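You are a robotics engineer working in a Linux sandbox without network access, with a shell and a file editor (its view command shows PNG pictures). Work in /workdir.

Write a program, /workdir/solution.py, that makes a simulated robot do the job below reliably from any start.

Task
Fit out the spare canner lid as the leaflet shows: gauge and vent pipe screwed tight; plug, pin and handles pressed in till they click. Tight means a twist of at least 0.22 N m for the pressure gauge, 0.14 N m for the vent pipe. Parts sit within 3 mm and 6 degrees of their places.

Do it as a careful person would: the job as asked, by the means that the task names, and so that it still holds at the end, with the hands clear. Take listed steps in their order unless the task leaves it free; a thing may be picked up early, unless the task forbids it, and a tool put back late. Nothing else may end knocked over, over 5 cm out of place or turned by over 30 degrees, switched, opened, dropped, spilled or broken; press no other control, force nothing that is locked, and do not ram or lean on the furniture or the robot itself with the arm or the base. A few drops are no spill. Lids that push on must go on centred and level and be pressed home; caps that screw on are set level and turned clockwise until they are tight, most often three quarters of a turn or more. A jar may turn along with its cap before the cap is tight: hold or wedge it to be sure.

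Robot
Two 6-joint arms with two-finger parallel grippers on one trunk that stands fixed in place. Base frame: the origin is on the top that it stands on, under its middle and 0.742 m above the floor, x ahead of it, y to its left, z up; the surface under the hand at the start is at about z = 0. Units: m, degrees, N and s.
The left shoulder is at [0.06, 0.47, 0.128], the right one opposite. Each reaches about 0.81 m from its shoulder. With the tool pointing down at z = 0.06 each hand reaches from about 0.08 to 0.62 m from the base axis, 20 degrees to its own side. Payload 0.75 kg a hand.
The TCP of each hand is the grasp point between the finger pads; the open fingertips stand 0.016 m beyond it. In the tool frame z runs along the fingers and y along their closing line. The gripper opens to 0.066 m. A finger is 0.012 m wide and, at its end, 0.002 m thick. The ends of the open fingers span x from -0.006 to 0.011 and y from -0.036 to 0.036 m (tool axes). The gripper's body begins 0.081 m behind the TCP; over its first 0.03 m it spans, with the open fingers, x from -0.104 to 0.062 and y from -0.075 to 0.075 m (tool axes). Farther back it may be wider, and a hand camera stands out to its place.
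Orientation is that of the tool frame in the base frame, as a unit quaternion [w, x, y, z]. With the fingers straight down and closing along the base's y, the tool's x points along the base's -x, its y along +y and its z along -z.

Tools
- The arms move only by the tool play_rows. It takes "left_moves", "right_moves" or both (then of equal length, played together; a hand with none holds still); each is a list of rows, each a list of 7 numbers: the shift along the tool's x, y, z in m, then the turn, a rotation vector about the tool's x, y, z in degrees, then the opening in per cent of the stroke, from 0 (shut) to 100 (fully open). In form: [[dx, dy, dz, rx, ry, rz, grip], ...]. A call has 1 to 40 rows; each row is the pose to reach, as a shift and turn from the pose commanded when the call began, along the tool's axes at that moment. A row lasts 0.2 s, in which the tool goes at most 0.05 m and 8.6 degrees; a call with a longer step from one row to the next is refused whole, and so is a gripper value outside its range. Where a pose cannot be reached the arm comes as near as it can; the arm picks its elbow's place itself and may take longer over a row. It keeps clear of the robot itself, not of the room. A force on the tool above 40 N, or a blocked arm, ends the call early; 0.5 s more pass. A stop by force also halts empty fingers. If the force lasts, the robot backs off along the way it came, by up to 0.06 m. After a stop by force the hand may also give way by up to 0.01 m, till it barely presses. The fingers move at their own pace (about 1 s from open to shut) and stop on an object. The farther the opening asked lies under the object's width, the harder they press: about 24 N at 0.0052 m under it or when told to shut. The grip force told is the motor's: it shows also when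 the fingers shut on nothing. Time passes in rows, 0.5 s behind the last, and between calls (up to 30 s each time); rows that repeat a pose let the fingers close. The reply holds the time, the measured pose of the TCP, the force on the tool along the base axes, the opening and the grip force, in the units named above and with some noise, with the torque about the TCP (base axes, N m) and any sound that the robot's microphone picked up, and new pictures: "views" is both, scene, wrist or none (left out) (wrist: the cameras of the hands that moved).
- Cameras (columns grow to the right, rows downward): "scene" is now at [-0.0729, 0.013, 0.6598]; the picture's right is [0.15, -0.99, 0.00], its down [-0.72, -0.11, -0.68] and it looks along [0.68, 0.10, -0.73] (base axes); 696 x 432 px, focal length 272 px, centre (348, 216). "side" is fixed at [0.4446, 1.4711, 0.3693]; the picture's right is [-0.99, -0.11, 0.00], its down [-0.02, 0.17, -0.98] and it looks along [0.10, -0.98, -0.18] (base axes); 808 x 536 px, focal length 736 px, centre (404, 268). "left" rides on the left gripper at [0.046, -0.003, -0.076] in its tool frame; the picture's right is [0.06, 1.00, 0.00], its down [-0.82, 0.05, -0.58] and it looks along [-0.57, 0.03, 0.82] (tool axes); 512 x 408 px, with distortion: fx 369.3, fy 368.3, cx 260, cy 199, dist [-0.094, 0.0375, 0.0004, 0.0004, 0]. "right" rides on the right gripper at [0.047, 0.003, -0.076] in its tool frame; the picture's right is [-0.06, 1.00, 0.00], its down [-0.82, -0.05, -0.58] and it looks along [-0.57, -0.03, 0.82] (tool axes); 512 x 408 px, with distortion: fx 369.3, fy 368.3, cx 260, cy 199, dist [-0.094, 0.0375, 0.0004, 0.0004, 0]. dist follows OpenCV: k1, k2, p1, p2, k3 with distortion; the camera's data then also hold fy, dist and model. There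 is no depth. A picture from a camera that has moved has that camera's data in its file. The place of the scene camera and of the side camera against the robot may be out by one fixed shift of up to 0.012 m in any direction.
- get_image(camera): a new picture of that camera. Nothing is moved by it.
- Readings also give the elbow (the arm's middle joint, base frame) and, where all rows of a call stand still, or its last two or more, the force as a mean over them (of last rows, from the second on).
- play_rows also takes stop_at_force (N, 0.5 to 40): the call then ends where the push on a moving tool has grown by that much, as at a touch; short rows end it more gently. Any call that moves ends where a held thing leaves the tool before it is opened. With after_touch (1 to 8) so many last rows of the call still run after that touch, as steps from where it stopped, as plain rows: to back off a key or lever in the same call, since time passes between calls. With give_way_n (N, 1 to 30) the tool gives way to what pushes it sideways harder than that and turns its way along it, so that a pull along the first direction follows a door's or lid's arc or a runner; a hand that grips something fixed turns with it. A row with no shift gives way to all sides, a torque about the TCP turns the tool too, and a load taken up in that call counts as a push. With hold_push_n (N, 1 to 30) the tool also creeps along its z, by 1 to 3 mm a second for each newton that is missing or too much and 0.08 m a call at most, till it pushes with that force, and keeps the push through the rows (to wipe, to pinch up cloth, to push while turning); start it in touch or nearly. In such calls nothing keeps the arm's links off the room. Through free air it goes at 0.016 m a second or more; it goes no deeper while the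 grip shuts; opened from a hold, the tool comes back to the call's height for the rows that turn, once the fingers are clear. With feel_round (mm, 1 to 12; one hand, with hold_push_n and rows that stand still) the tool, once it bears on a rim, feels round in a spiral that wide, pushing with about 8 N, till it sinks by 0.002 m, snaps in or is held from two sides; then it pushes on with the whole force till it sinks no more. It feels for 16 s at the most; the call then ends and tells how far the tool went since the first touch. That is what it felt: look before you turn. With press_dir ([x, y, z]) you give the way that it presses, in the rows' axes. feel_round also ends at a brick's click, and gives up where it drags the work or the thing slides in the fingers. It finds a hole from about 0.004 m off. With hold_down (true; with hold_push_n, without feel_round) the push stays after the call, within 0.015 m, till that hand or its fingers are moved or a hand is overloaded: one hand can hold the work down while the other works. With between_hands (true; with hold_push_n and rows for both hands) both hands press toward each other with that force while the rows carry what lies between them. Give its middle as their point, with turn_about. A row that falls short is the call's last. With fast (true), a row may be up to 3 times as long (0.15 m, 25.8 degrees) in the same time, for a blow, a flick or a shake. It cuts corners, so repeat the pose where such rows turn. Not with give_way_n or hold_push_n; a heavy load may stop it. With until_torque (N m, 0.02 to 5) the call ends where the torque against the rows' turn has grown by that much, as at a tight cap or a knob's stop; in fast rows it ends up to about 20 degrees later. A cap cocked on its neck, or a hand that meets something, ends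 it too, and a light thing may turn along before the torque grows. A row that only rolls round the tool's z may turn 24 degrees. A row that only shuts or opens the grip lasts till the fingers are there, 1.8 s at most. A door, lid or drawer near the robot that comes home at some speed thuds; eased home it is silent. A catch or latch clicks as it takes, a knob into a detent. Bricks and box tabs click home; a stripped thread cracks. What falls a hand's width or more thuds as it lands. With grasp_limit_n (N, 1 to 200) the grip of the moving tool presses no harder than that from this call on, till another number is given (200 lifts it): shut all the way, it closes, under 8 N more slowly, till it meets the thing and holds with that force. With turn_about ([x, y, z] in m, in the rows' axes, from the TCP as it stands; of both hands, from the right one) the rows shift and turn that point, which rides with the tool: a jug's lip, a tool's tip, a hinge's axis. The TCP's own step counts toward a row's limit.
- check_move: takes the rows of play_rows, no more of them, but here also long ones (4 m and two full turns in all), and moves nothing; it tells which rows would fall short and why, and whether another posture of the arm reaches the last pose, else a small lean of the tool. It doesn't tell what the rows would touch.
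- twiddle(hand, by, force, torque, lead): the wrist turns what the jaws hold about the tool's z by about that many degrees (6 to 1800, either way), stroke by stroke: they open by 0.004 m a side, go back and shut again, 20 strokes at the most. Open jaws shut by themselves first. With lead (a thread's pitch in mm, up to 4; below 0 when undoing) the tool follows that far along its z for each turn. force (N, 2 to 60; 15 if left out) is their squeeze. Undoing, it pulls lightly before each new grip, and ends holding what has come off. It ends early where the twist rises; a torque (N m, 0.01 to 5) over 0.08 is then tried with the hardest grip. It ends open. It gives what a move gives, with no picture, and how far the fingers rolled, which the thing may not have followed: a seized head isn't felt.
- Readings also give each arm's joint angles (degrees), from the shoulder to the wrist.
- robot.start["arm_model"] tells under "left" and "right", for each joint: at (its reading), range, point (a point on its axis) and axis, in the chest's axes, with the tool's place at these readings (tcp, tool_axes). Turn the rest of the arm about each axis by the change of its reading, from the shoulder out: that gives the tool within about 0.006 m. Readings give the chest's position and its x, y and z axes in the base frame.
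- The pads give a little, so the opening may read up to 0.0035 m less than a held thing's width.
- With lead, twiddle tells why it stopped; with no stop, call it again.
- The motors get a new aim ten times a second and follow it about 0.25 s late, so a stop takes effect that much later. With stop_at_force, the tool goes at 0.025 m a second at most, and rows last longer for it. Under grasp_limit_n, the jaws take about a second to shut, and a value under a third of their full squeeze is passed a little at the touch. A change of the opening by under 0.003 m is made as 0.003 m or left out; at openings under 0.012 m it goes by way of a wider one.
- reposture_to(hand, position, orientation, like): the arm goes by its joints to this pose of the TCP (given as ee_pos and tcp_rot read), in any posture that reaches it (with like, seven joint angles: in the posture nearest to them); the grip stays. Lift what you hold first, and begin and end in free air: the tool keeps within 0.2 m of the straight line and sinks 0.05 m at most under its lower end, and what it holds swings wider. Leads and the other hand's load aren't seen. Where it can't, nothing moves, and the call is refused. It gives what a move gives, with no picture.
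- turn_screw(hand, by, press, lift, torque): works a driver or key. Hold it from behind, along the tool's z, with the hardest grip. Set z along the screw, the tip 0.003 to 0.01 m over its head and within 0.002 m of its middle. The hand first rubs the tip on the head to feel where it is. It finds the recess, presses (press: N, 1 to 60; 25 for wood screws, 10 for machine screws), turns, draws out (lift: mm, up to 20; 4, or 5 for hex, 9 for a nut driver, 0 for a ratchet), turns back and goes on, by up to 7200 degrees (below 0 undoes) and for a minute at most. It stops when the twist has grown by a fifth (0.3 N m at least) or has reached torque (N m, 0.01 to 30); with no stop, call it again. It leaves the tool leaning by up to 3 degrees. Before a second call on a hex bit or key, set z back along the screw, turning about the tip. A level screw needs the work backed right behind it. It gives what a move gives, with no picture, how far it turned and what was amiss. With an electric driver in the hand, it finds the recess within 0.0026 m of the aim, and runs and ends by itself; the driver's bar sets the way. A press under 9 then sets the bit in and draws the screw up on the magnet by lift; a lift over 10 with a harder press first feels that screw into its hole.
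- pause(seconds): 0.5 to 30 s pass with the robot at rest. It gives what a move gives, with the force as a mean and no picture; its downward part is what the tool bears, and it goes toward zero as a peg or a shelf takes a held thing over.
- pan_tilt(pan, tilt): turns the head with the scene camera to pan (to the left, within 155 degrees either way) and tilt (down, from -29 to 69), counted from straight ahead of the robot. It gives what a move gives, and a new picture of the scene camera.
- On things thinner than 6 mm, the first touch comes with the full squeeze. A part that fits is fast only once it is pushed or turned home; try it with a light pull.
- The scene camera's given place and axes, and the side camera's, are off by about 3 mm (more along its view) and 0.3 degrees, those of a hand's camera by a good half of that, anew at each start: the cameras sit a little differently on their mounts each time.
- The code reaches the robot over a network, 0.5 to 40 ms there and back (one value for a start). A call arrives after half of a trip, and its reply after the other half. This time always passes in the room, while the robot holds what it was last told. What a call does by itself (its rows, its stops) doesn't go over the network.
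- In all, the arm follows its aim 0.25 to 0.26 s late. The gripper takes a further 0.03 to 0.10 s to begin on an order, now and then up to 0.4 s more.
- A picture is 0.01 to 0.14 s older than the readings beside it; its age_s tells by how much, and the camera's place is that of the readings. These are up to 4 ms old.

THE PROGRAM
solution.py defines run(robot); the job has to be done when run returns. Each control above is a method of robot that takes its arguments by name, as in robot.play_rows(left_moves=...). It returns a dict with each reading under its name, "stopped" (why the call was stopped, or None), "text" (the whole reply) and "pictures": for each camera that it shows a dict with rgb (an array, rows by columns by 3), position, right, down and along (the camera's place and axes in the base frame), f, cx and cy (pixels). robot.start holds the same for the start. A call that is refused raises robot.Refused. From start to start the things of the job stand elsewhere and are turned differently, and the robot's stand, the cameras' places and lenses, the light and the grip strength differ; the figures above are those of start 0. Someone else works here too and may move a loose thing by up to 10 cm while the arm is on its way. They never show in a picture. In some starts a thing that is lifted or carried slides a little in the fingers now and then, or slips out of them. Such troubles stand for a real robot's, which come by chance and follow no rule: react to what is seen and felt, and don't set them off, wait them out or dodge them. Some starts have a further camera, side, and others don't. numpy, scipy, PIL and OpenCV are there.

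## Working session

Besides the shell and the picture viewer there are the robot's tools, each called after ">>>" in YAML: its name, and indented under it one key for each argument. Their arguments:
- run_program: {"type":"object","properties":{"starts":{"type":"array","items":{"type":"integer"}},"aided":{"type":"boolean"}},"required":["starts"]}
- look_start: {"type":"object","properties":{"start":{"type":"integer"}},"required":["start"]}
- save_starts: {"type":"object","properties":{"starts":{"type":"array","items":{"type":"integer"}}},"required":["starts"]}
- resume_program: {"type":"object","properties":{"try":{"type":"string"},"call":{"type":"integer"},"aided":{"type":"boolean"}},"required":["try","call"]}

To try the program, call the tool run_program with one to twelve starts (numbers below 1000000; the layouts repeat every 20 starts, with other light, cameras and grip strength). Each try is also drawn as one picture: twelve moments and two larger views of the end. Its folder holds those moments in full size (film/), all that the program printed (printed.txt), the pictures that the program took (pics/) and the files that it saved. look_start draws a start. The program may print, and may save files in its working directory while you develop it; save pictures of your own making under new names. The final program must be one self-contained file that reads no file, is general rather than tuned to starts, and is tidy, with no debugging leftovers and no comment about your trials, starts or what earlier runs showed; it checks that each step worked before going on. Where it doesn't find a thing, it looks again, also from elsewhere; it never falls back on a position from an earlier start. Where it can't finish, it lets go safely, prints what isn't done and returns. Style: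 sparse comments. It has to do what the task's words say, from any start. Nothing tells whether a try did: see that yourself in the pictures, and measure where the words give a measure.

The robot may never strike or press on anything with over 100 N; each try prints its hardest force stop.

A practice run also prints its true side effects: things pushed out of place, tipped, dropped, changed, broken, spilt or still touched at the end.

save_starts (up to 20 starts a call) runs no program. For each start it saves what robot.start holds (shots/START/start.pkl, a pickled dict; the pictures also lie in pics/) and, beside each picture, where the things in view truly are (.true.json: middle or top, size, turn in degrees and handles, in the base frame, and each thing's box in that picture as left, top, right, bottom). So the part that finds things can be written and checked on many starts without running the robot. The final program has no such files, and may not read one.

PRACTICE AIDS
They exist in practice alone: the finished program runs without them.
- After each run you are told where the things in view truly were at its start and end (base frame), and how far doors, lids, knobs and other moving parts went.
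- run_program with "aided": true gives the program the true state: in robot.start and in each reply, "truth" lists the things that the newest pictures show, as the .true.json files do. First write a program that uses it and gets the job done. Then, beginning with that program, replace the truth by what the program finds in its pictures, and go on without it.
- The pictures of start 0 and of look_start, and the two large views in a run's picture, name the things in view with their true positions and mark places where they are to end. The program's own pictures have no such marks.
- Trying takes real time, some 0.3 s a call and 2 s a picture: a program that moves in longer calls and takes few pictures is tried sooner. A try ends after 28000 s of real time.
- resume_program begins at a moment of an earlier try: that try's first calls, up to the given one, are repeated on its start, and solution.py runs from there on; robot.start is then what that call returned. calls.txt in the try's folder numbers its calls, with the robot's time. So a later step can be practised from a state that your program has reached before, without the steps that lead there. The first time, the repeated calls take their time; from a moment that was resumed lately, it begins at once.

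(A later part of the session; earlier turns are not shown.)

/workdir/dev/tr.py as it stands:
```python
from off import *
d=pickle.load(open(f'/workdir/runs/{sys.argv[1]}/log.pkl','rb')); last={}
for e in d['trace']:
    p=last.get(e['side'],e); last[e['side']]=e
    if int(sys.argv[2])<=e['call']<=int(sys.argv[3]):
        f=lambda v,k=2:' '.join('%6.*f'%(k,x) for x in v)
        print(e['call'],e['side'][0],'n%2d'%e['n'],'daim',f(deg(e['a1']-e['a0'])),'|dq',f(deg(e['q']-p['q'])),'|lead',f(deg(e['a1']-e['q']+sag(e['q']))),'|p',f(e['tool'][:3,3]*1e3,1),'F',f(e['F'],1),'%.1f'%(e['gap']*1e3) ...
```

```bash
cd /workdir; for s in 39 60 64 74; do echo == $s; head -60 runs/038_start$s/printed.txt | cut -c1-170; done
```

```text
== 39
34|87 leaflet 0.78 1012 (195.05 26.43 2.67)
34|87 MARK before 0
46|107 sight washer (0.79) (99.40 -309.95 22.23)
46|108 sight plug (0.92) (82.89 -391.30 9.26)
46|109 sight pin (0.83) (155.77 -256.57 17.51)
46|117 sight handle (0.83) (-51.89 -301.34 19.85)
46|121 sight gauge (0.71) (210.95 -56.65 10.36)
52|139 examine washer 3 (0.90) (99.59 -310.43 23.09) true-est (0.41 0.43 -1.09) tilt 0/0.3 yaw -90.0
52|142 plan washer 0.57 (1, 0, 4, 0) direct
55|151 pre 0.85 142 0.91 [-0.0 0.1 0.3 -0.1 0.5 -0.0] [-0.0 0.0 0.1 -0.1 0.2 0.0]
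63|157 at [0.7 0.2 0.0 -0.2 0.1 0.1]
64|158 grip [0.6 0.1 0.0 -0.1 0.1 0.1] 25.50 27.00 32.90
66|162 held 0.89 171 [-0.1 -0.0 -0.1 -0.0 -0.4 0.0] 25.50 true-est (0.18 0.12 -1.25) tilt 0/0.6 yaw -90.0
68|169 held 0.83 171 [-0.0 -0.0 -0.0 -0.0 -0.1 -0.0] 25.50 true-est (-0.61 0.16 -0.89) tilt 0/0.1 yaw -66.0
68|169 aside 0.52 104 (0.25 -0.40 -0.14)
70|172   settled [-0.1 0.5 16.7 0.2 0.2 -0.0]
74|178   settled [-0.2 0.0 13.8 -0.2 0.1 -0.0]
75|180   to 10.58 [-0.4 0.8 11.9 0.1 -0.0 -0.0]
76|181   to 7.56 [0.1 0.4 8.2 0.1 -0.4 0.0]
77|183   to 4.54 [-0.5 0.5 6.8 0.0 -0.3 0.0]
78|184   to 1.52 [0.5 0.4 5.5 0.0 -0.4 0.0]
82|191 held 0.84 171 [0.0 -0.0 -0.0 -0.0 -0.1 -0.0] 25.50 true-est (0.45 -0.33 -0.38) tilt 0/0.3 yaw -65.0
82|191 aside 0.57 103 (0.01 -0.20 -0.05)
84|194   settled [-0.0 -0.7 16.3 -0.2 -0.5 -0.0]
89|199   settled [-0.2 0.2 13.9 0.2 0.4 -0.0]
90|201   to 10.58 [1.0 -1.0 12.8 -0.3 -0.2 -0.0]
91|203   to 7.56 [1.1 -1.1 12.7 -0.4 -0.6 -0.0]
94|239   felt [1.1 -0.0 7.2 -2.1 -2.7 -1.2]
97|246 held 0.14 160 [-0.0 0.1 -0.0 -0.0 5.4 -0.0] 23.90 true-est (-0.13 -1.23 0.76) tilt 47/0.4 yaw -38.0
97|246 aside 0.08 114 (-0.60 -0.11 -0.17)
99|249   settled [-0.5 0.4 16.7 0.0 -0.1 -0.0]
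108|260   settled [0.7 0.2 14.2 -0.2 -0.1 -0.0]
109|261   to 10.58 [-0.1 0.7 10.9 0.1 0.0 -0.0]
110|263   to 7.56 [-1.0 1.8 8.6 0.3 0.1 -0.0]
111|265   to 4.54 [0.8 1.5 8.4 0.3 -0.5 0.0]
115|271 held 0.21 158 [0.2 0.2 0.1 0.0 11.6 -0.0] 23.90 true-est (-0.85 -1.34 1.22) tilt 47/0.3 yaw -39.0
115|271 aside 0.11 93 (-0.41 -0.21 -0.13)
118|276   settled [-0.6 -0.1 15.7 -0.2 0.3 -0.0]
123|282   settled [0.0 -0.4 13.7 -0.3 -0.1 -0.0]
124|284   to 10.58 [0.4 -0.5 12.3 -0.2 -0.1 -0.0]
125|287   to 7.56 [1.7 -0.1 11.1 -0.1 -0.5 -0.0]
126|289   to 4.54 [3.0 0.5 9.2 0.0 -0.7 -0.0]
129|323   felt [17.2 1.2 1.1 -0.6 -1.6 -1.4]
138|337 lid 0.17 687 [-0.6 0.2 0.0 0.0 0.0 1.1]
138|340 examine washer 3 (0.52 0.89) (2.77 13.79 57.36) true-est (0.23 0.21 -0.36) tilt 12/12.0 yaw -47.0
138|340 off [2.6 13.4 -1.0 -12.1 -7.6 -114.8] 12.01
138|346 plan washer 1.87 (1, 12, 2.5, 0) direct
141|358 pre 0.90 151 0.91 [0.2 0.2 -0.1 0.5 -0.2 -0.0] [0.1 0.1 -0.0 0.2 -0.1 -0.0]
151|365 at [0.5 0.8 0.6 -0.1 -0.2 0.0]
152|367 grip [0.1 0.5 1.4 -0.2 -0.4 0.1] 25.60 27.00 32.70
154|372 held 0.92 170 [-0.5 -0.0 0.2 0.0 -0.5 -0.0] 25.60 true-est (-0.18 -0.10 -0.56) tilt 12/11.2 yaw -47.0
156|378 held 0.92 170 [-0.0 -0.0 -0.0 -0.0 0.1 -0.0] 25.60 true-est (0.43 -0.29 -0.76) tilt 1/0.4 yaw -67.0
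156|378 aside 0.16 107 (-0.60 0.36 -0.01)
158|381   settled [0.3 -0.0 15.3 0.2 0.1 0.1]
162|386   settled [0.0 0.1 13.4 0.1 0.1 0.2]
163|388   to 10.58 [-0.7 0.3 12.3 0.1 0.2 0.1]
164|390   to 7.56 [-0.5 0.3 12.3 0.1 0.2 0.1]
166|399   STOPPED stopped in row 3 (right hand): it sank and bears again, or is held from two sides; the commanded pose is now the measured one
167|401   felt [-7.7 -2.0 3.8 -0.4 2.5 -0.0]
170|407 held 0.11 158 [-0.5 -0.1 -0.1 -0.0 6.2 0.0] 23.90 true-est (-0.21 0.15 -1.92) tilt 50/0.5 yaw -41.0
== 60
34|86 leaflet 0.81 1054 (188.44 -2.20 1.83)
34|86 MARK before 0
46|105 sight washer (0.81) (99.90 -310.59 23.14)
46|106 sight plug (0.89) (198.54 -184.91 9.18)
46|107 sight pin (0.78) (94.53 -399.42 4.56)
46|128 sight handle (0.78 0.69 0.41) (-119.12 -266.46 30.71)
46|131 sight gauge (0.74) (168.82 -268.20 23.33)
52|154 examine washer 3 (0.90) (100.40 -310.53 23.10) true-est (-0.40 0.53 -1.10) tilt 0/0.2 yaw -90.0
52|158 plan washer 0.60 (1, 0, 4, 0) direct
55|168 pre 0.84 142 0.90 [-0.0 -0.0 0.2 0.1 -0.2 -0.0] [0.0 -0.0 0.1 -0.0 -0.1 0.0]
58|171 at [-0.2 0.6 -0.3 -0.1 -0.0 -0.2]
59|173 grip [-0.8 0.8 -0.1 -0.2 -0.4 -0.0] 24.50 27.00 27.90
61|178 held 0.88 168 [-0.4 -0.0 0.2 -0.0 -0.2 -0.0] 24.50 true-est (-0.24 1.11 -1.11) tilt 1/0.0 yaw -97.0
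63|186 held 0.85 168 [-0.0 -0.0 -0.0 -0.0 0.1 -0.0] 24.50 true-est (-0.49 0.67 -1.02) tilt 0/0.2 yaw -55.0
63|186 aside 0.57 103 (0.11 -0.08 -0.02)
64|188   settled [-0.4 0.2 16.6 -0.2 -0.1 -0.0]
73|202   settled [-0.2 -1.1 15.9 -0.1 0.1 -0.2]
74|203   to 10.58 [0.1 -0.8 16.3 -0.0 0.0 -0.2]
77|248   felt [-1.3 -1.8 -1.8 2.5 -1.1 0.6]
86|263 lid 0.64 746 [-0.8 -1.6 0.0 0.0 0.0 0.0]
86|263 examine washer 3 (0.80) (-1.07 -2.39 58.82) true-est (0.07 0.39 -0.82) tilt 0/0.3 yaw -52.0
86|263 off [-0.3 -0.8 0.4 -0.4 -0.1 -160.8] 0.32
86|263 MARK before 1
92|279 examine gauge 3 (0.78) (168.94 -268.14 23.56) true-est (0.06 0.14 -0.56) tilt 90/90.0 yaw -19.0
92|284 plan gauge 2.58 (0, 47, 6, 180) direct
94|292 pre 0.76 189 0.78 [0.4 -1.4 0.0 -1.3 -0.1 0.2] [0.1 -0.2 -0.2 -0.0 -0.0 -0.1]
104|299 at [-0.1 1.4 -0.2 -0.3 -0.1 0.1]
105|301 grip [-0.7 0.4 0.1 -0.0 -0.4 -0.2] 54.40 56.00 28.40
106|304   STOPPED stopped in row 8 (right hand): the held thing left the tool; the commanded pose is now the measured one
106|304 TROUBLE gauge stopped in row 8 (right hand): the held thing left the tool; the commanded pose is now the measured one
132|360 sight plug (0.91) (198.27 -185.65 9.71)
132|361 sight pin (0.79) (93.05 -398.93 8.88)
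132|366 sight handle (0.79) (-119.28 -267.68 22.06)
132|368 sight gauge (0.74) (164.09 -272.62 21.67)
138|388 examine gauge 3 (0.80) (164.08 -272.23 24.04) true-est (-0.08 0.23 -1.04) tilt 90/90.4 yaw -11.0
138|393 plan gauge 2.56 (0, 47, 9, 180) direct
140|402 pre 0.78 163 0.80 [0.4 -1.6 0.1 -1.3 -0.2 0.4] [-0.0 -0.4 -0.1 -0.0 -0.0 0.1]
146|407 at [-0.3 0.3 -0.2 -0.1 -0.4 0.0]
147|409 grip [-0.2 1.0 -0.6 -0.3 -0.3 -0.2] 54.40 56.00 28.00
149|413 held 0.78 313 [0.7 0.0 -0.1 0.4 0.9 0.1] 54.40 true-est (0.00 -0.20 0.14) tilt 90/91.0 yaw -11.0
152|425 held 0.79 314 [-0.8 0.1 0.3 -0.1 -0.9 0.1] 54.00 true-est (-0.29 -0.01 -0.36) tilt 1/1.0 yaw -180.0
152|425 aside 0.00 0 (0.00 0.00 0.00)
154|428   settled [0.4 0.2 11.0 0.3 0.2 0.4]
158|432   settled [0.1 0.1 7.5 0.3 -0.0 0.3]
159|433   to 4.90 [-0.7 0.1 5.1 -0.1 0.2 -0.3]
160|434   to 1.70 [-0.7 -0.6 2.6 -0.3 0.2 -0.0]
161|436   to -1.50 [-0.3 -0.2 0.7 -0.4 0.2 -0.1]
170|451 lid 0.70 727 [-0.8 -2.2 0.0 -0.0 0.0 0.0]
170|451 examine gauge 3 (0.84) (-0.78 -1.68 103.38) true-est (-0.22 -0.32 -0.38) tilt 0/0.1 yaw -180.0
170|451 off [0.1 0.5 4.0 0.1 -0.1 -179.6] 0.09
170|451 dial 1 0.44 0.00 86.378944
170|451 dial 1 0.56 0.00 83.13584
170|451 window -168 168
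180|466   back 2.95 true-est (5.82 -4.81 3.65) tilt 0/0.0 yaw -108.0
188|475   back 0.54 true-est (4.82 -4.81 6.65) tilt 2/0.0 yaw -84.0
189|478   stroke 26.19 (6.37 -3.90 124.45) 0.12 21.20
199|496   stroke 206.58 (3.61 -11.36 120.22) 0.12 21.20
207|512   stroke 386.25 (4.16 -9.23 121.99) 0.10 21.20
216|529   stroke 565.93 (4.60 -7.36 118.31) 0.10 21.20
225|551   stroke 745.98 (4.27 -8.55 120.75) 0.10 21.20
== 64
34|90 leaflet 0.77 705 (183.87 9.01 2.70)
34|90 MARK before 0
44|114 sight washer (0.83) (99.50 -311.00 23.09)
44|115 sight plug (0.89) (145.84 -310.11 22.72)
44|116 sight pin (0.80) (25.21 -281.50 20.88)
44|123 sight handle (0.73) (-110.99 -331.23 17.43)
44|127 sight gauge (0.76) (190.10 -167.32 15.08)
50|144 examine washer 3 (0.89) (99.00 -311.12 22.97) true-est (1.00 1.12 -0.97) tilt 0/0.1 yaw -90.0
50|149 plan washer 0.56 (1, 0, 4, 0) direct
53|158 pre 0.82 143 0.89 [0.1 0.1 0.3 -0.2 0.1 -0.0] [0.1 0.0 0.2 -0.2 0.1 0.0]
56|161 at [-0.3 0.4 0.5 -0.2 0.1 -0.1]
57|163 grip [-0.1 -0.2 0.5 0.0 0.2 0.2] 25.90 27.00 33.00
59|167 held 0.85 174 [0.6 -0.0 0.3 -0.0 -0.4 0.0] 25.90 true-est (1.01 1.50 -1.04) tilt 0/0.2 yaw -90.0
61|174 held 0.80 175 [-0.0 -0.1 -0.0 -0.0 -0.3 -0.0] 25.90 true-est (-0.48 0.32 -0.58) tilt 0/0.6 yaw -77.0
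61|174 aside 0.58 94 (0.38 -0.39 -0.09)
63|178   settled [-0.5 0.4 16.0 0.2 -0.1 -0.0]
72|190   settled [0.8 -0.4 13.6 -0.3 -0.0 -0.4]
73|192   to 10.58 [0.1 -0.9 7.8 -0.1 0.1 -0.5]
74|195   to 7.56 [0.1 -1.0 6.3 0.1 0.0 -0.5]
75|197   to 4.54 [0.1 -1.0 5.8 -0.0 -0.0 -0.4]
76|199   to 1.52 [-0.0 -0.7 2.4 0.1 -0.2 -0.4]
77|202   to -1.50 [0.1 -0.7 0.1 -0.1 -0.2 -0.4]
87|217 lid 0.64 729 [0.3 -0.2 -0.0 -0.0 -0.0 0.1]
87|217 examine washer 3 (0.78) (0.38 -1.07 58.35) true-est (-0.38 0.07 -0.35) tilt 0/0.5 yaw -77.0
87|217 off [0.0 -0.8 -0.0 0.8 -0.0 178.9] 0.52
87|217 MARK before 1
93|230 examine gauge 3 (0.76) (189.23 -168.87 17.73) true-est (-0.23 1.87 1.27) tilt 79/79.4 yaw -128.0
96|237 plan gauge 2.22 (0, -40, 6, 0) direct
98|242 pre 0.77 206 0.77 [0.4 0.8 0.1 -0.1 -0.3 0.1] [0.1 0.8 -0.0 0.0 -0.2 0.1]
106|248 at [-0.6 0.9 -0.6 0.1 -0.3 0.5]
107|251 grip [-0.0 0.7 0.6 0.0 -0.4 0.4] 54.40 56.00 32.90
109|255 held 0.55 273 [1.5 -0.2 0.6 -1.8 0.5 0.0] 54.40 true-est (1.09 1.74 -0.73) tilt 79/78.8 yaw -128.0
111|263 held 0.54 275 [0.6 0.3 2.8 0.3 0.7 -1.0] 53.10 true-est (0.77 -0.87 4.62) tilt 2/0.6 yaw -120.0
111|263 aside 0.69 345 (0.17 0.08 -0.15)
113|265   settled [0.7 0.3 9.9 0.2 -0.1 -0.2]
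120|271   settled [0.3 0.1 7.2 0.0 -0.3 0.1]
121|272   to 4.90 [0.5 0.2 3.3 0.0 -0.3 -0.0]
122|273   to 1.70 [0.4 -0.4 -0.0 -0.2 0.0 0.0]
123|274   to -1.50 [0.9 -0.5 -2.8 -0.3 -0.1 0.3]
132|288 lid 0.69 612 [0.5 -0.3 -0.0 -0.0 -0.0 0.1]
132|288 examine gauge 3 (0.71) (0.93 0.66 101.85) true-est (-0.93 -0.66 1.15) tilt 0/0.4 yaw -120.0
132|288 off [0.7 0.9 2.5 0.3 -0.4 -120.2] 0.39
132|288 dial -1 0.43 0.10 219.16109
132|288 dial 1 0.38 0.00 117.40269
132|288 window -168 168
140|298   back 3.20 true-est (1.54 -0.66 3.67) tilt 0/0.0 yaw -109.0
151|311   back 0.15 true-est (1.54 -0.66 4.67) tilt 0/0.0 yaw -82.0
152|314   stroke 21.65 (2.14 -2.28 121.63) 0.10 21.40
160|335   stroke 201.58 (1.83 -2.18 121.64) 0.10 21.40
169|355   stroke 381.19 (2.49 -0.30 120.87) 0.12 21.40
177|376   stroke 561.10 (2.26 -1.30 121.70) 0.10 21.40
185|398   stroke 740.54 (2.27 -0.65 121.09) 0.11 21.40
192|419   stroke 920.84 (2.37 -0.54 121.72) 0.10 21.40
203|442   STOPPED stopped in row 27 (right hand): the torque grew by the amount asked; the commanded pose is now the measured one
204|443     step 166.85 0.59
204|443   stroke 1100.14 (1.95 -1.54 123.20) 0.59 21.40
206|446 MARK before 2
219|470 sight ring (0.78) (25.40 235.34 23.13)
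219|472 sight ring (0.79) (24.83 320.14 23.28)
219|482 sight weight (0.69 0.44 0.42) (136.73 270.21 38.57)
== 74
35|93 leaflet 0.78 702 (198.61 -14.94 3.39)
35|93 MARK before 0
45|118 sight washer (0.79) (98.75 -308.21 22.96)
45|121 sight plug (0.87) (147.79 -257.60 22.72)
45|124 sight pin (0.68) (177.75 -238.98 6.68)
45|129 sight handle (0.83) (-125.15 -242.75 20.17)
45|138 sight gauge (0.63 0.61 0.38) (46.70 -370.12 17.90)
51|161 examine washer 3 (0.87) (99.73 -309.88 22.66) true-est (0.27 -0.12 -0.66) tilt 0/0.2 yaw -90.0
51|165 plan washer 0.57 (1, 0, 4, 0) direct
54|173 pre 0.84 141 0.88 [0.2 0.2 0.1 -0.2 -0.2 0.0] [0.1 0.1 0.1 0.1 -0.1 0.0]
57|175 at [-0.1 -0.0 0.4 0.2 -0.1 -0.5]
58|177 grip [0.2 -0.0 1.0 0.1 0.1 -0.9] 25.10 27.00 33.50
60|182 held 0.84 168 [1.1 -0.1 -0.1 -0.0 -0.9 0.0] 25.10 true-est (0.18 -0.54 -0.76) tilt 0/0.6 yaw -90.0
62|189 held 0.81 168 [0.0 -0.1 -0.0 0.0 0.2 0.0] 25.10 true-est (-1.87 0.01 -0.53) tilt 1/0.3 yaw -45.0
62|189 aside 0.59 340 (1.21 0.06 -0.05)
64|192   settled [0.0 -0.3 15.4 0.0 0.0 0.2]
66|194   settled [0.2 0.0 12.8 0.2 -0.1 -0.4]
67|196   to 10.58 [0.4 -0.2 9.6 -0.1 -0.0 0.3]
68|198   to 7.56 [0.5 -0.0 7.0 -0.2 0.1 0.3]
69|200   to 4.54 [0.4 0.0 5.7 -0.2 0.2 0.3]
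70|202   to 1.52 [0.0 -0.1 3.2 -0.3 0.2 0.3]
71|203   to -1.50 [-0.2 -0.0 -0.0 -0.3 0.3 0.4]
81|218 lid 0.59 679 [1.0 0.1 0.0 -0.0 -0.0 -0.1]
81|219 examine washer 3 (0.76) (0.82 -0.65 58.68) true-est (-0.82 -0.35 -0.68) tilt 0/1.3 yaw -42.0
81|219 off [-0.2 -0.7 0.3 -1.5 -0.7 -131.9] 1.32
81|219 MARK before 1
87|235 examine gauge 3 (0.75) (47.28 -370.24 20.58) true-est (0.72 -0.76 -0.58) tilt 89/89.0 yaw 93.0
142|251 plan gauge 3.15 (2, 40, 6, 180) direct
144|254 pre 0.68 220 0.72 [-0.3 0.1 0.3 1.0 -0.6 -1.4] [-0.3 -0.2 0.2 0.0 -0.2 -0.1]
148|258 at [0.2 -0.5 0.4 0.3 0.1 0.2]
149|259 grip [0.3 -0.3 0.3 0.2 0.0 0.1] 54.30 56.00 32.80
151|263 held 0.70 418 [1.4 -0.0 -0.1 0.0 1.6 0.0] 54.30 true-est (1.18 -0.91 0.55) tilt 89/90.3 yaw 93.0
153|271 held 0.59 417 [0.1 0.1 -0.1 -0.1 0.6 -0.2] 54.30 true-est (-2.04 0.67 0.10) tilt 1/0.7 yaw 91.0
153|271 aside 0.00 0 (0.00 0.00 0.00)
156|275   settled [0.2 0.1 11.2 0.3 0.3 -0.2]
161|279   settled [0.2 0.3 7.9 0.2 -0.1 0.2]
162|280   to 4.90 [0.6 -0.5 6.9 -0.2 -0.5 -0.1]
163|281   to 1.70 [0.2 -0.6 5.7 -0.5 -0.4 -0.1]
165|289   STOPPED stopped in row 3 (right hand): it sank and bears again, or is held from two sides; the commanded pose is now the measured one
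166|291   felt [0.9 -1.7 -0.2 -1.0 -1.3 -0.4]
174|306 lid 0.59 656 [0.4 -0.6 0.0 -0.0 -0.0 0.2]
174|306 examine gauge 3 (0.67) (0.34 -0.42 102.72) true-est (-0.34 0.42 0.28) tilt 0/0.1 yaw 90.0
174|306 off [-0.0 0.1 3.4 -0.0 0.1 88.9] 0.08
174|306 dial -1 0.64 0.11 128.07414
174|306 window -168 168
182|326   back 2.87 true-est (5.63 -6.41 3.65) tilt 0/0.0 yaw -113.0
189|336   back -0.13 true-est (4.63 -6.41 4.65) tilt 0/0.0 yaw -83.0
190|339   stroke 16.02 (7.67 -2.38 123.49) 0.09 21.30
201|366   stroke 196.03 (8.65 1.49 120.76) 0.15 21.30
208|392   stroke 375.89 (6.60 -9.74 120.61) 0.13 21.30
218|412 TROUBLE gauge missed
221|418 window -168 168
230|433 TROUBLE gauge missed
233|439 window -168 168
242|450 TROUBLE gauge missed
245|455 window -168 168
254|468 TROUBLE gauge missed
257|473 window -168 168
266|484 TROUBLE gauge missed
269|489 window -168 168
```

```bash
cd /workdir/dev; python3 tr.py 038_start74 174 212 | cut -c1-250
```

```text
174 r n 1 daim   0.00   0.00   0.00   0.00   0.00   0.00 |dq  -0.07  -0.03   0.03   0.19  -0.03  -0.09 |lead   0.33   0.35  -0.90  -0.11   0.31  -0.08 |p   32.6   21.0  193.8 F   -2.8   -6.8   -2.5 66.1 views
175 r n25 daim   1.40  -7.10  17.37   2.53  -5.75 133.25 |dq   1.41  -5.58  15.99   2.24  -5.15 132.61 |lead   0.33  -1.24   0.49   0.16  -0.28   0.56 |p    0.7   -0.7  160.1 F    4.2    6.7    1.4 66.1 
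176 r n 4 daim   0.05  -0.52   4.11  -0.19  -4.19   0.09 |dq   0.05  -0.67   4.04  -0.01  -3.99   0.25 |lead   0.33  -1.03   0.56  -0.02  -0.48   0.40 |p    0.2   -1.0  144.8 F    3.3    8.3    1.4 66.1 
177 r n 2 daim   0.01   0.56   0.07  -0.13  -0.20   0.00 |dq  -0.02   0.01   0.16  -0.14  -0.49   0.08 |lead   0.36  -0.48   0.47  -0.02  -0.19   0.32 |p    1.2   -0.2  143.8 F    2.0    5.9    2.3 66.1 
178 r n10 daim   0.00   0.00   0.00   0.00   0.00 179.45 |dq   0.05  -0.04   0.55  -0.04  -0.00 179.33 |lead   0.31  -0.45  -0.09   0.04  -0.22   0.44 |p    0.2   -2.0  141.3 F    0.3   -1.4   -1.3 66.1 
179 r n 6 daim  -0.08   1.21   2.99   0.41  -3.67   0.44 |dq   0.06   0.39   2.49   0.04  -3.64   0.26 |lead   0.17   0.37   0.41   0.40  -0.25   0.62 |p    0.8    1.2  124.9 F    0.7    1.3    1.9 66.1 
180 r n 2 daim  -0.05  -0.17   0.52  -0.37  -0.18   0.17 |dq  -0.01   0.07   0.55  -0.07  -0.20   0.34 |lead   0.13   0.13   0.39   0.10  -0.22   0.45 |p    0.5   -0.3  121.5 F    0.7    1.8    1.9 66.1 
181 r n 2 daim   0.00   0.00   0.00   0.00   0.00   0.00 |dq  -0.09  -0.02   0.58   0.04  -0.45   0.08 |lead   0.22   0.15  -0.20   0.05   0.23   0.37 |p    0.8   -1.3  118.6 F    1.3    1.2    0.8 21.3 may_stop grasp_limit_n
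182 r n20 daim   0.00   0.00   0.00   0.00   0.00 -188.50 |dq  -1.00   0.13  -0.14   0.42   0.05 -185.26 |lead   1.22   0.03  -0.05  -0.39   0.21  -2.87 |p    7.7   -3.8  118.2 F    0.2   -1.7    0.3 30.4 
183 r n 2 daim   0.00   0.00   0.00   0.00   0.00   0.00 |dq   0.89  -0.08   0.13  -0.48   0.07  -3.04 |lead   0.33   0.11  -0.18   0.09   0.13   0.17 |p    1.7   -2.1  118.2 F    0.3   -2.2   -0.1 66.1 may_stop grasp_limit_n
184 r n 5 daim   0.23  -1.30  -5.05   0.48   4.69  -0.01 |dq   0.16   0.03  -4.94   0.34   5.16  -0.03 |lead   0.39  -1.22  -0.29   0.23  -0.34   0.19 |p   -0.3   -0.0  143.7 F    0.8   -0.4   -2.8 66.1 
185 r n11 daim   0.00   0.00   0.00   0.00   0.00 182.87 |dq   0.05  -0.26  -0.18   0.28  -0.22 182.32 |lead   0.34  -0.98  -0.11  -0.04  -0.14   0.75 |p   -1.1    1.8  147.0 F    0.9    1.3   -1.7 66.1 
186 r n 8 daim  -0.41   1.22   5.31  -0.77  -4.67   0.73 |dq   0.03  -0.10   5.31  -0.93  -5.08   0.90 |lead  -0.09   0.34  -0.11   0.13   0.27   0.58 |p    0.6   -1.9  120.1 F    0.8    2.1    2.1 66.1 
187 r n 2 daim   0.03  -0.12  -0.96   0.48   0.04  -0.10 |dq  -0.04   0.00  -0.35   0.32   0.22   0.08 |lead  -0.03   0.22  -0.72   0.28   0.09   0.40 |p    0.2   -1.0  121.9 F   -1.9   -6.8   -1.9 66.1 
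188 r n 2 daim   0.00   0.00   0.00   0.00   0.00   0.00 |dq  -0.66   0.22  -0.67  -0.05   0.34   0.14 |lead   0.64   0.01  -0.05   0.33  -0.25   0.26 |p    6.3   -2.0  123.5 F    0.4   -1.4   -0.2 21.3 may_stop grasp_limit_n
189 r n 2 daim   0.00   0.00   0.00   0.00   0.00  -3.13 |dq  -0.00  -0.09   0.16   0.06  -0.16  -3.00 |lead   0.64   0.10  -0.20   0.28  -0.09   0.13 |p    6.1   -2.0  123.5 F   -0.5   -3.3   -0.1 21.3 
190 r n 4 daim   0.00   0.00   0.00   0.00   0.00  16.28 |dq  -0.08  -0.00   0.01  -0.28  -0.08  16.02 |lead   0.71   0.10  -0.21   0.56  -0.01   0.40 |p    7.7   -2.4  123.5 F    2.3    0.4    1.6 21.3 may_stop until_torque
191 r n 2 daim   0.00   0.00   0.00   0.00   0.00   0.00 |dq   0.39   0.14  -0.26   0.32   0.48  -0.06 |lead   0.32  -0.04   0.05   0.23  -0.49   0.46 |p    3.2   -1.1  123.6 F   -0.9   -5.8   -1.5 66.1 may_stop grasp_limit_n
192 r n 4 daim   0.55  -1.11  -3.42   0.15   4.03  -0.00 |dq   0.42  -0.29  -2.63   0.08   3.53  -0.02 |lead   0.44  -0.87  -0.74   0.30   0.01   0.47 |p   -1.4   -1.6  139.8 F    0.7    0.2   -2.1 66.1 
193 r n11 daim   0.00   0.00   0.00   0.00   0.00 -180.39 |dq   0.32  -0.34  -0.46   0.14  -0.17 -179.69 |lead   0.12  -0.52  -0.28   0.15   0.21  -0.23 |p   -3.6    1.7  145.2 F    1.4    5.4    1.2 66.1 
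194 r n 8 daim  -0.91   1.83   4.21  -0.44  -3.76  -0.24 |dq  -0.45   0.91   3.54  -0.31  -3.29  -0.62 |lead  -0.34   0.40   0.38   0.02  -0.26   0.15 |p    0.3   -2.2  118.6 F   -0.2    1.5    2.5 66.1 
195 r n 2 daim   0.07  -0.17  -1.17   0.42   0.35   0.84 |dq  -0.03   0.15  -0.58   0.27   0.44   0.50 |lead  -0.24   0.09  -0.21   0.17  -0.35   0.49 |p   -0.0   -1.2  120.4 F   -3.9   -6.4   -1.8 66.1 
196 r n 2 daim   0.05  -0.12  -0.15  -0.04  -0.03  -0.61 |dq  -0.00  -0.01  -0.21   0.04  -0.46  -0.09 |lead  -0.19  -0.03  -0.15   0.10   0.08  -0.03 |p    0.8    1.1  121.5 F   -1.1   -1.5   -0.3 66.1 
197 r n 2 daim   0.03  -0.08   0.10  -0.29   0.41   0.08 |dq   0.00   0.12  -0.22  -0.05   0.51  -0.17 |lead  -0.16  -0.22   0.17  -0.15  -0.02   0.22 |p    0.6    0.2  121.6 F    0.7    2.7    1.6 66.1 
198 r n 2 daim   0.02  -0.06   0.07   0.04   0.18   0.52 |dq  -0.02  -0.05   0.10  -0.24   0.48   0.24 |lead  -0.12  -0.23   0.14   0.14  -0.33   0.51 |p    0.7   -2.1  121.6 F   -0.6   -2.9   -0.2 66.1 
199 r n 2 daim   0.02  -0.04   0.05   0.44  -0.48  -0.61 |dq  -0.01  -0.05   0.07   0.21  -0.13   0.05 |lead  -0.09  -0.23   0.13   0.37  -0.68  -0.15 |p    0.3   -1.7  121.6 F   -1.1   -5.0   -0.9 66.1 
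200 r n 2 daim   0.00   0.00   0.00   0.00   0.00   0.00 |dq  -1.46   0.08  -0.09  -0.36  -0.63  -0.20 |lead   1.37  -0.30   0.21   0.74  -0.04   0.05 |p   14.2   -5.1  121.4 F    3.0   -2.2    0.8 21.3 may_stop grasp_limit_n
201 r n27 daim   0.00   0.00   0.00   0.00   0.00 180.40 |dq   0.81   0.10  -0.05   0.15  -1.01 180.01 |lead   0.56  -0.41   0.26   0.59   0.94   0.44 |p    8.7    1.5  120.8 F    5.6    9.1   -1.0 21.3 may_stop until_torque
202 r n 2 daim   0.00   0.00   0.00   0.00   0.00   0.00 |dq   0.25   0.11  -0.09   0.50   1.16   0.35 |lead   0.31  -0.52   0.34   0.09  -0.22   0.09 |p    3.6   -0.3  120.2 F    2.5    5.4    0.9 65.7 may_stop grasp_limit_n
203 r n 4 daim   0.68  -1.65  -3.04  -0.61   3.60  -0.00 |dq   0.63  -1.04  -2.06  -0.38   3.32  -0.02 |lead   0.36  -1.13  -0.63  -0.14   0.05   0.12 |p   -1.8   -2.1  140.2 F    0.0    0.1   -2.8 65.7 
204 r n11 daim   0.00   0.00   0.00   0.00   0.00 -180.44 |dq   0.04  -0.27  -0.62  -0.27   0.39 -179.98 |lead   0.33  -0.85  -0.00   0.12  -0.31  -0.34 |p   -0.9   -1.5  145.8 F    1.5    3.0   -0.4 65.7 
205 r n 8 daim  -0.67   1.80   4.40   0.67  -4.52  -0.34 |dq  -0.11   0.27   4.31   0.33  -4.91  -0.44 |lead  -0.23   0.68   0.08   0.46   0.09  -0.25 |p   -0.8   -1.0  120.9 F    1.3    1.1    2.0 66.1 
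206 r n 2 daim   0.07  -0.17  -0.83  -0.52  -0.09   0.74 |dq  -0.07   0.19  -0.26   0.10   0.02   0.08 |lead  -0.10   0.32  -0.49  -0.16  -0.02   0.41 |p   -0.2   -0.2  120.6 F   -2.5   -7.9   -1.1 65.7 
207 r n 2 daim   0.00   0.00   0.00   0.00   0.00   0.00 |dq  -0.78   0.22  -0.52  -0.38   0.09   0.06 |lead   0.68   0.11   0.03   0.21  -0.11   0.36 |p    8.0   -1.8  121.4 F    0.2   -2.5    1.9 21.3 may_stop grasp_limit_n
208 r n27 daim   0.00   0.00   0.00   0.00   0.00 180.04 |dq  -0.21  -0.23   0.55  -0.03   1.62 179.86 |lead   0.89   0.32  -0.53   0.25  -1.77   0.54 |p    6.6   -9.7  120.6 F   -3.0  -13.1    2.8 21.3 may_stop until_torque
209 r n 2 daim   0.00   0.00   0.00   0.00   0.00   0.00 |dq   0.05   0.04  -0.05  -0.15  -0.04   0.07 |lead   0.84   0.27  -0.47   0.40  -1.73   0.47 |p    6.8   -9.4  120.5 F    2.6    3.1    1.5 65.7 may_stop grasp_limit_n
210 r n 5 daim   1.23  -1.03  -4.13   0.75   3.15  -0.00 |dq   1.71   0.05  -4.26   0.82   1.77   0.25 |lead  -0.03  -0.80  -0.34   0.33   0.67   0.22 |p   -5.7    7.0  142.3 F   -0.7   -2.9   -3.0 65.7 
211 r n11 daim   0.00   0.00   0.00   0.00   0.00 -180.54 |dq  -0.50  -0.11   0.04  -0.32  -0.28 -180.08 |lead   0.47  -0.68  -0.37   0.65   0.99  -0.24 |p   -0.2    5.7  143.1 F    4.2    1.4   -0.5 66.1 
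212 r n 7 daim  -0.77   1.10   4.62  -0.14  -2.82  -0.25 |dq  -0.57  -0.32   4.24  -0.06  -3.28  -0.44 |lead   0.27   0.73  -0.00   0.57   1.17  -0.05 |p    2.7   -0.9  123.7 F    3.2    2.1    1.8 66.1 
```

```bash
cd /workdir; sed -n 60,130p runs/038_start60/printed.txt | cut -c1-150; echo; sed -n 60,100p runs/038_start64/printed.txt | cut -c1-150
```

```text
225|551   stroke 745.98 (4.27 -8.55 120.75) 0.10 21.20
236|577   stroke 925.77 (4.45 -4.80 120.05) 0.17 21.20
247|604   stroke 1106.06 (2.66 -8.99 121.82) 0.25 21.20
254|614   STOPPED stopped in row 3 (right hand): the torque grew by the amount asked; the commanded pose is now the measured one
255|616     step -5.60 0.18
256|618     step -4.17 0.44
257|620     step -2.58 0.64
257|620   stroke 1116.46 (4.05 -4.80 121.43) 0.64 21.60
259|623 MARK before 2
272|651 sight ring (0.76) (23.96 235.35 23.82)
272|653 sight ring (0.73) (25.26 320.01 21.14)
272|661 sight weight (0.61 0.43 0.43) (134.55 224.96 35.94)
272|665 sight handle (0.78) (-49.70 244.98 26.27)
272|670 sight vent pipe (0.63 0.52 0.49) (-208.16 301.24 9.14)
279|698 examine vent pipe 3 (0.55) (-208.04 300.10 10.58) true-est (1.04 0.90 -0.58) tilt 110/110.7 yaw 22.0
409|758 plan vent pipe 3.74 (0, 75, 6, 0) direct
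413|766 pre 0.67 256 0.64 [-0.3 0.3 -0.1 1.6 0.6 0.0] [-0.5 0.4 -0.1 1.6 0.5 -0.0]
416|769 at [0.7 0.0 -0.1 0.2 -0.3 0.1]
417|770 grip [0.7 0.1 -0.2 0.2 -0.4 0.5] 25.60 27.00 28.10
419|774 held 0.61 245 [-0.0 0.2 0.2 -0.3 0.2 -0.0] 25.60 true-est (1.09 0.66 0.25) tilt 110/110.2 yaw 22.0
421|785 held 0.72 246 [-0.0 0.1 0.0 -0.2 0.1 -0.0] 25.60 true-est (0.57 0.83 -1.36) tilt 0/0.2 yaw 10.0
421|785 aside 0.24 562 (0.37 0.73 0.13)
423|788   settled [0.6 -0.2 11.0 0.1 0.3 -0.6]
426|791   settled [0.1 -0.1 7.2 0.1 -0.0 -0.1]
427|793   to 4.63 [-0.4 -0.7 4.8 -0.4 0.2 -0.1]
428|794   to 1.57 [-0.4 -0.0 2.2 -0.2 0.2 -0.1]
429|795   to -1.50 [-0.5 -0.5 -2.2 -0.1 0.1 0.2]
439|815 lid 0.15 465 [0.9 -1.8 0.0 -0.0 0.0 0.5]
439|818 examine vent pipe 3 (0.41 0.64) (-0.06 69.74 72.08) true-est (0.06 0.26 -0.08) tilt 0/0.7 yaw 11.0
439|818 off [0.5 -0.1 -3.2 -1.0 -0.1 -165.1] 0.71
439|818 window -12 72
446|832   stroke 83.51 (-0.28 69.84 74.16) 0.06 25.90
450|840   stroke 166.92 (-0.58 69.73 74.66) 0.09 25.20
454|848   stroke 250.25 (1.31 70.03 74.35) 0.00 25.20
463|859   stroke 333.91 (-0.49 70.32 75.28) 0.03 25.20
470|872   stroke 417.57 (-1.20 71.12 74.37) 0.06 25.20
479|886   stroke 500.94 (-1.54 65.01 77.97) 0.09 25.60
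488|900   stroke 584.75 (-1.97 69.54 73.03) 0.07 25.60
494|908   stroke 668.67 (-0.17 69.65 75.50) 0.06 25.90
501|917   stroke 751.99 (-1.48 69.82 76.65) 0.03 25.60
509|927   stroke 835.89 (0.84 68.75 77.18) 0.05 25.20
514|939   stroke 919.94 (-1.66 68.54 74.00) 0.07 25.20
523|952   stroke 1003.17 (-0.97 69.95 73.31) 0.04 24.80
531|966   stroke 1086.77 (-1.55 68.65 74.18) 0.07 25.60
537|975   stroke 1170.51 (-0.66 68.54 75.70) 0.05 25.90
543|984   stroke 1254.16 (0.44 69.86 75.49) 0.06 25.90
548|997   stroke 1337.85 (-0.30 71.94 73.43) 0.08 25.60
557|1013   stroke 1421.49 (1.89 71.63 75.60) 0.09 25.20
562|1024   stroke 1504.93 (-4.95 66.72 74.22) 0.07 25.20
569|1038   stroke 1588.59 (-0.26 70.36 75.19) 0.07 24.80
574|1050   stroke 1672.35 (-1.53 67.46 75.27) 0.07 25.60
581|1060   stroke 1755.92 (0.35 68.97 75.15) 0.08 25.60
587|1071   stroke 1839.84 (0.51 71.95 75.03) 0.04 25.90
594|1083   stroke 1923.07 (-1.04 68.06 75.36) 0.07 25.90
603|1095   stroke 2006.67 (-0.66 69.35 75.10) 0.07 25.60
607|1107   stroke 2090.39 (-0.96 69.75 74.90) 0.07 25.20
611|1118   stroke 2174.23 (-0.27 70.15 74.71) 0.05 24.80
616|1129   stroke 2257.75 (0.04 68.45 74.87) 0.04 25.20
621|1140   stroke 2341.47 (-0.08 70.85 73.91) 0.08 25.60
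627|1149   stroke 2424.28 (-0.27 68.23 76.38) 0.01 25.90
631|1159   stroke 2507.98 (-1.17 68.52 77.82) 0.10 25.90
637|1168   stroke 2591.35 (-0.77 68.93 75.81) 0.07 25.60
642|1179   stroke 2675.20 (-1.08 70.13 75.33) 0.03 25.20
647|1190   stroke 2759.04 (-1.48 70.04 74.53) 0.04 24.80
651|1198   stroke 2842.37 (-0.36 68.75 74.07) 0.05 25.20
655|1205   stroke 2925.75 (-0.36 69.45 74.18) 0.07 25.60
659|1212   stroke 3009.34 (-1.38 70.14 74.43) 0.08 25.90
663|1221   stroke 3092.93 (-1.95 67.85 74.69) 0.05 25.90
669|1229   stroke 3176.79 (-0.16 68.95 76.09) 0.04 25.60
677|1243   stroke 3260.72 (3.56 74.03 73.69) 0.05 25.20
686|1257   stroke 3344.05 (0.22 69.22 77.69) 0.03 25.20

219|482 sight weight (0.69 0.44 0.42) (136.73 270.21 38.57)
219|487 sight handle (0.85) (-115.22 286.01 21.46)
219|495 sight vent pipe (0.69 0.67 0.43) (-187.73 128.33 10.33)
225|519 examine vent pipe 3 (0.66) (-187.35 128.23 9.41) true-est (-0.65 -0.23 0.59) tilt 110/110.5 yaw -37.0
543|588 plan vent pipe 3.99 (0, 75, 6, 0) direct
547|597 pre 0.66 238 0.66 [-0.4 0.0 -0.2 0.3 -0.2 -0.0] [-0.4 0.1 0.1 0.2 -0.0 -0.0]
551|601 at [0.0 -0.5 -0.0 0.3 -0.3 0.2]
552|602 grip [0.2 -0.6 0.1 0.4 -0.3 0.2] 25.90 27.00 32.70
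554|606 held 0.66 250 [-0.1 0.4 0.1 -0.3 -0.2 -0.0] 25.90 true-est (-0.34 -0.11 1.89) tilt 110/110.1 yaw -37.0
557|621 held 0.71 250 [-0.0 0.1 -0.0 -0.2 -0.1 -0.0] 25.90 true-est (0.68 1.26 -1.49) tilt 0/0.1 yaw 138.0
557|621 aside 0.36 577 (0.58 0.33 1.15)
558|623   settled [0.7 -0.2 10.4 0.1 -0.0 -0.3]
560|625   settled [-0.0 -0.2 7.5 -0.0 0.2 0.3]
561|627   to 4.63 [-0.1 -0.1 7.4 -0.0 0.3 0.0]
562|629   to 1.57 [-0.1 -0.1 7.3 -0.4 0.2 -0.2]
564|672   STOPPED stopped in row 3 (left hand): it sank and bears again, or is held from two sides; the commanded pose is now the measured one
565|675   felt [-7.3 4.4 1.1 -1.5 1.4 1.9]
574|693 lid 0.40 496 [1.8 0.3 -0.0 -0.0 -0.0 0.9]
574|693 examine vent pipe 3 (0.61) (-7.34 71.00 78.98) true-est (0.34 1.00 0.02) tilt 0/0.5 yaw 142.0
574|693 off [-8.2 -1.1 3.7 0.7 -0.1 161.9] 0.49
574|694 plan vent pipe 0.11 (0, 0, 6, 0) direct
577|699 pre 0.54 248 0.63 [-0.7 -0.4 -0.9 0.6 0.6 -0.0] [-0.5 -0.6 -0.3 0.3 0.3 -0.0]
586|706 at [-1.9 0.2 -0.2 -0.1 -0.4 -0.0]
587|708 grip [-2.1 0.4 -0.2 -0.1 -0.4 -0.0] 25.30 27.00 33.60
589|712 held 0.70 243 [-0.2 0.0 0.8 0.0 -1.1 -0.0] 25.30 true-est (0.13 -0.12 -0.50) tilt 0/0.5 yaw 143.0
591|715 held 0.71 243 [0.0 0.0 0.0 0.1 0.2 -0.0] 25.30 true-est (-0.45 -0.21 -0.84) tilt 0/0.2 yaw 131.0
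591|715 aside 0.51 173 (-0.43 1.15 0.37)
593|718   settled [0.4 0.3 10.1 -0.1 0.1 -0.3]
598|723   settled [0.1 0.0 7.6 0.4 -0.1 -0.2]
599|724   to 4.63 [-0.4 -1.7 6.2 -0.1 0.3 0.3]
600|727   to 1.57 [-0.5 -1.6 6.2 -0.1 0.3 0.3]
602|757   STOPPED stopped in row 3 (left hand): it sank and bears again, or is held from two sides; the commanded pose is now the measured one
603|760   felt [-10.8 -0.2 -4.4 0.9 1.6 0.3]
612|776 lid 0.27 396 [0.8 1.3 -0.0 -0.0 -0.0 0.5]
612|778 examine vent pipe 3 (0.48 0.66) (11.42 68.57 74.33) true-est (0.58 0.43 -0.33) tilt 9/9.3 yaw 142.0
612|778 off [7.6 -3.1 -0.7 13.5 -1.6 165.6] 9.30
612|781 plan vent pipe 0.53 (0, 0, 4, 0) direct
615|789 pre 0.69 247 0.69 [-0.0 -0.3 0.9 0.2 -0.2 -0.0] [0.0 -0.3 0.7 -0.0 -0.3 -0.0]
620|794 at [-0.4 0.4 -0.7 0.0 0.2 0.2]
621|797 grip [-3.1 -6.4 1.1 0.0 0.1 0.9] 25.00 27.00 33.50
623|802 held 0.57 240 [1.8 0.0 1.9 1.0 0.5 0.0] 25.00 true-est (0.44 0.14 -0.93) tilt 8/9.1 yaw 129.0
```

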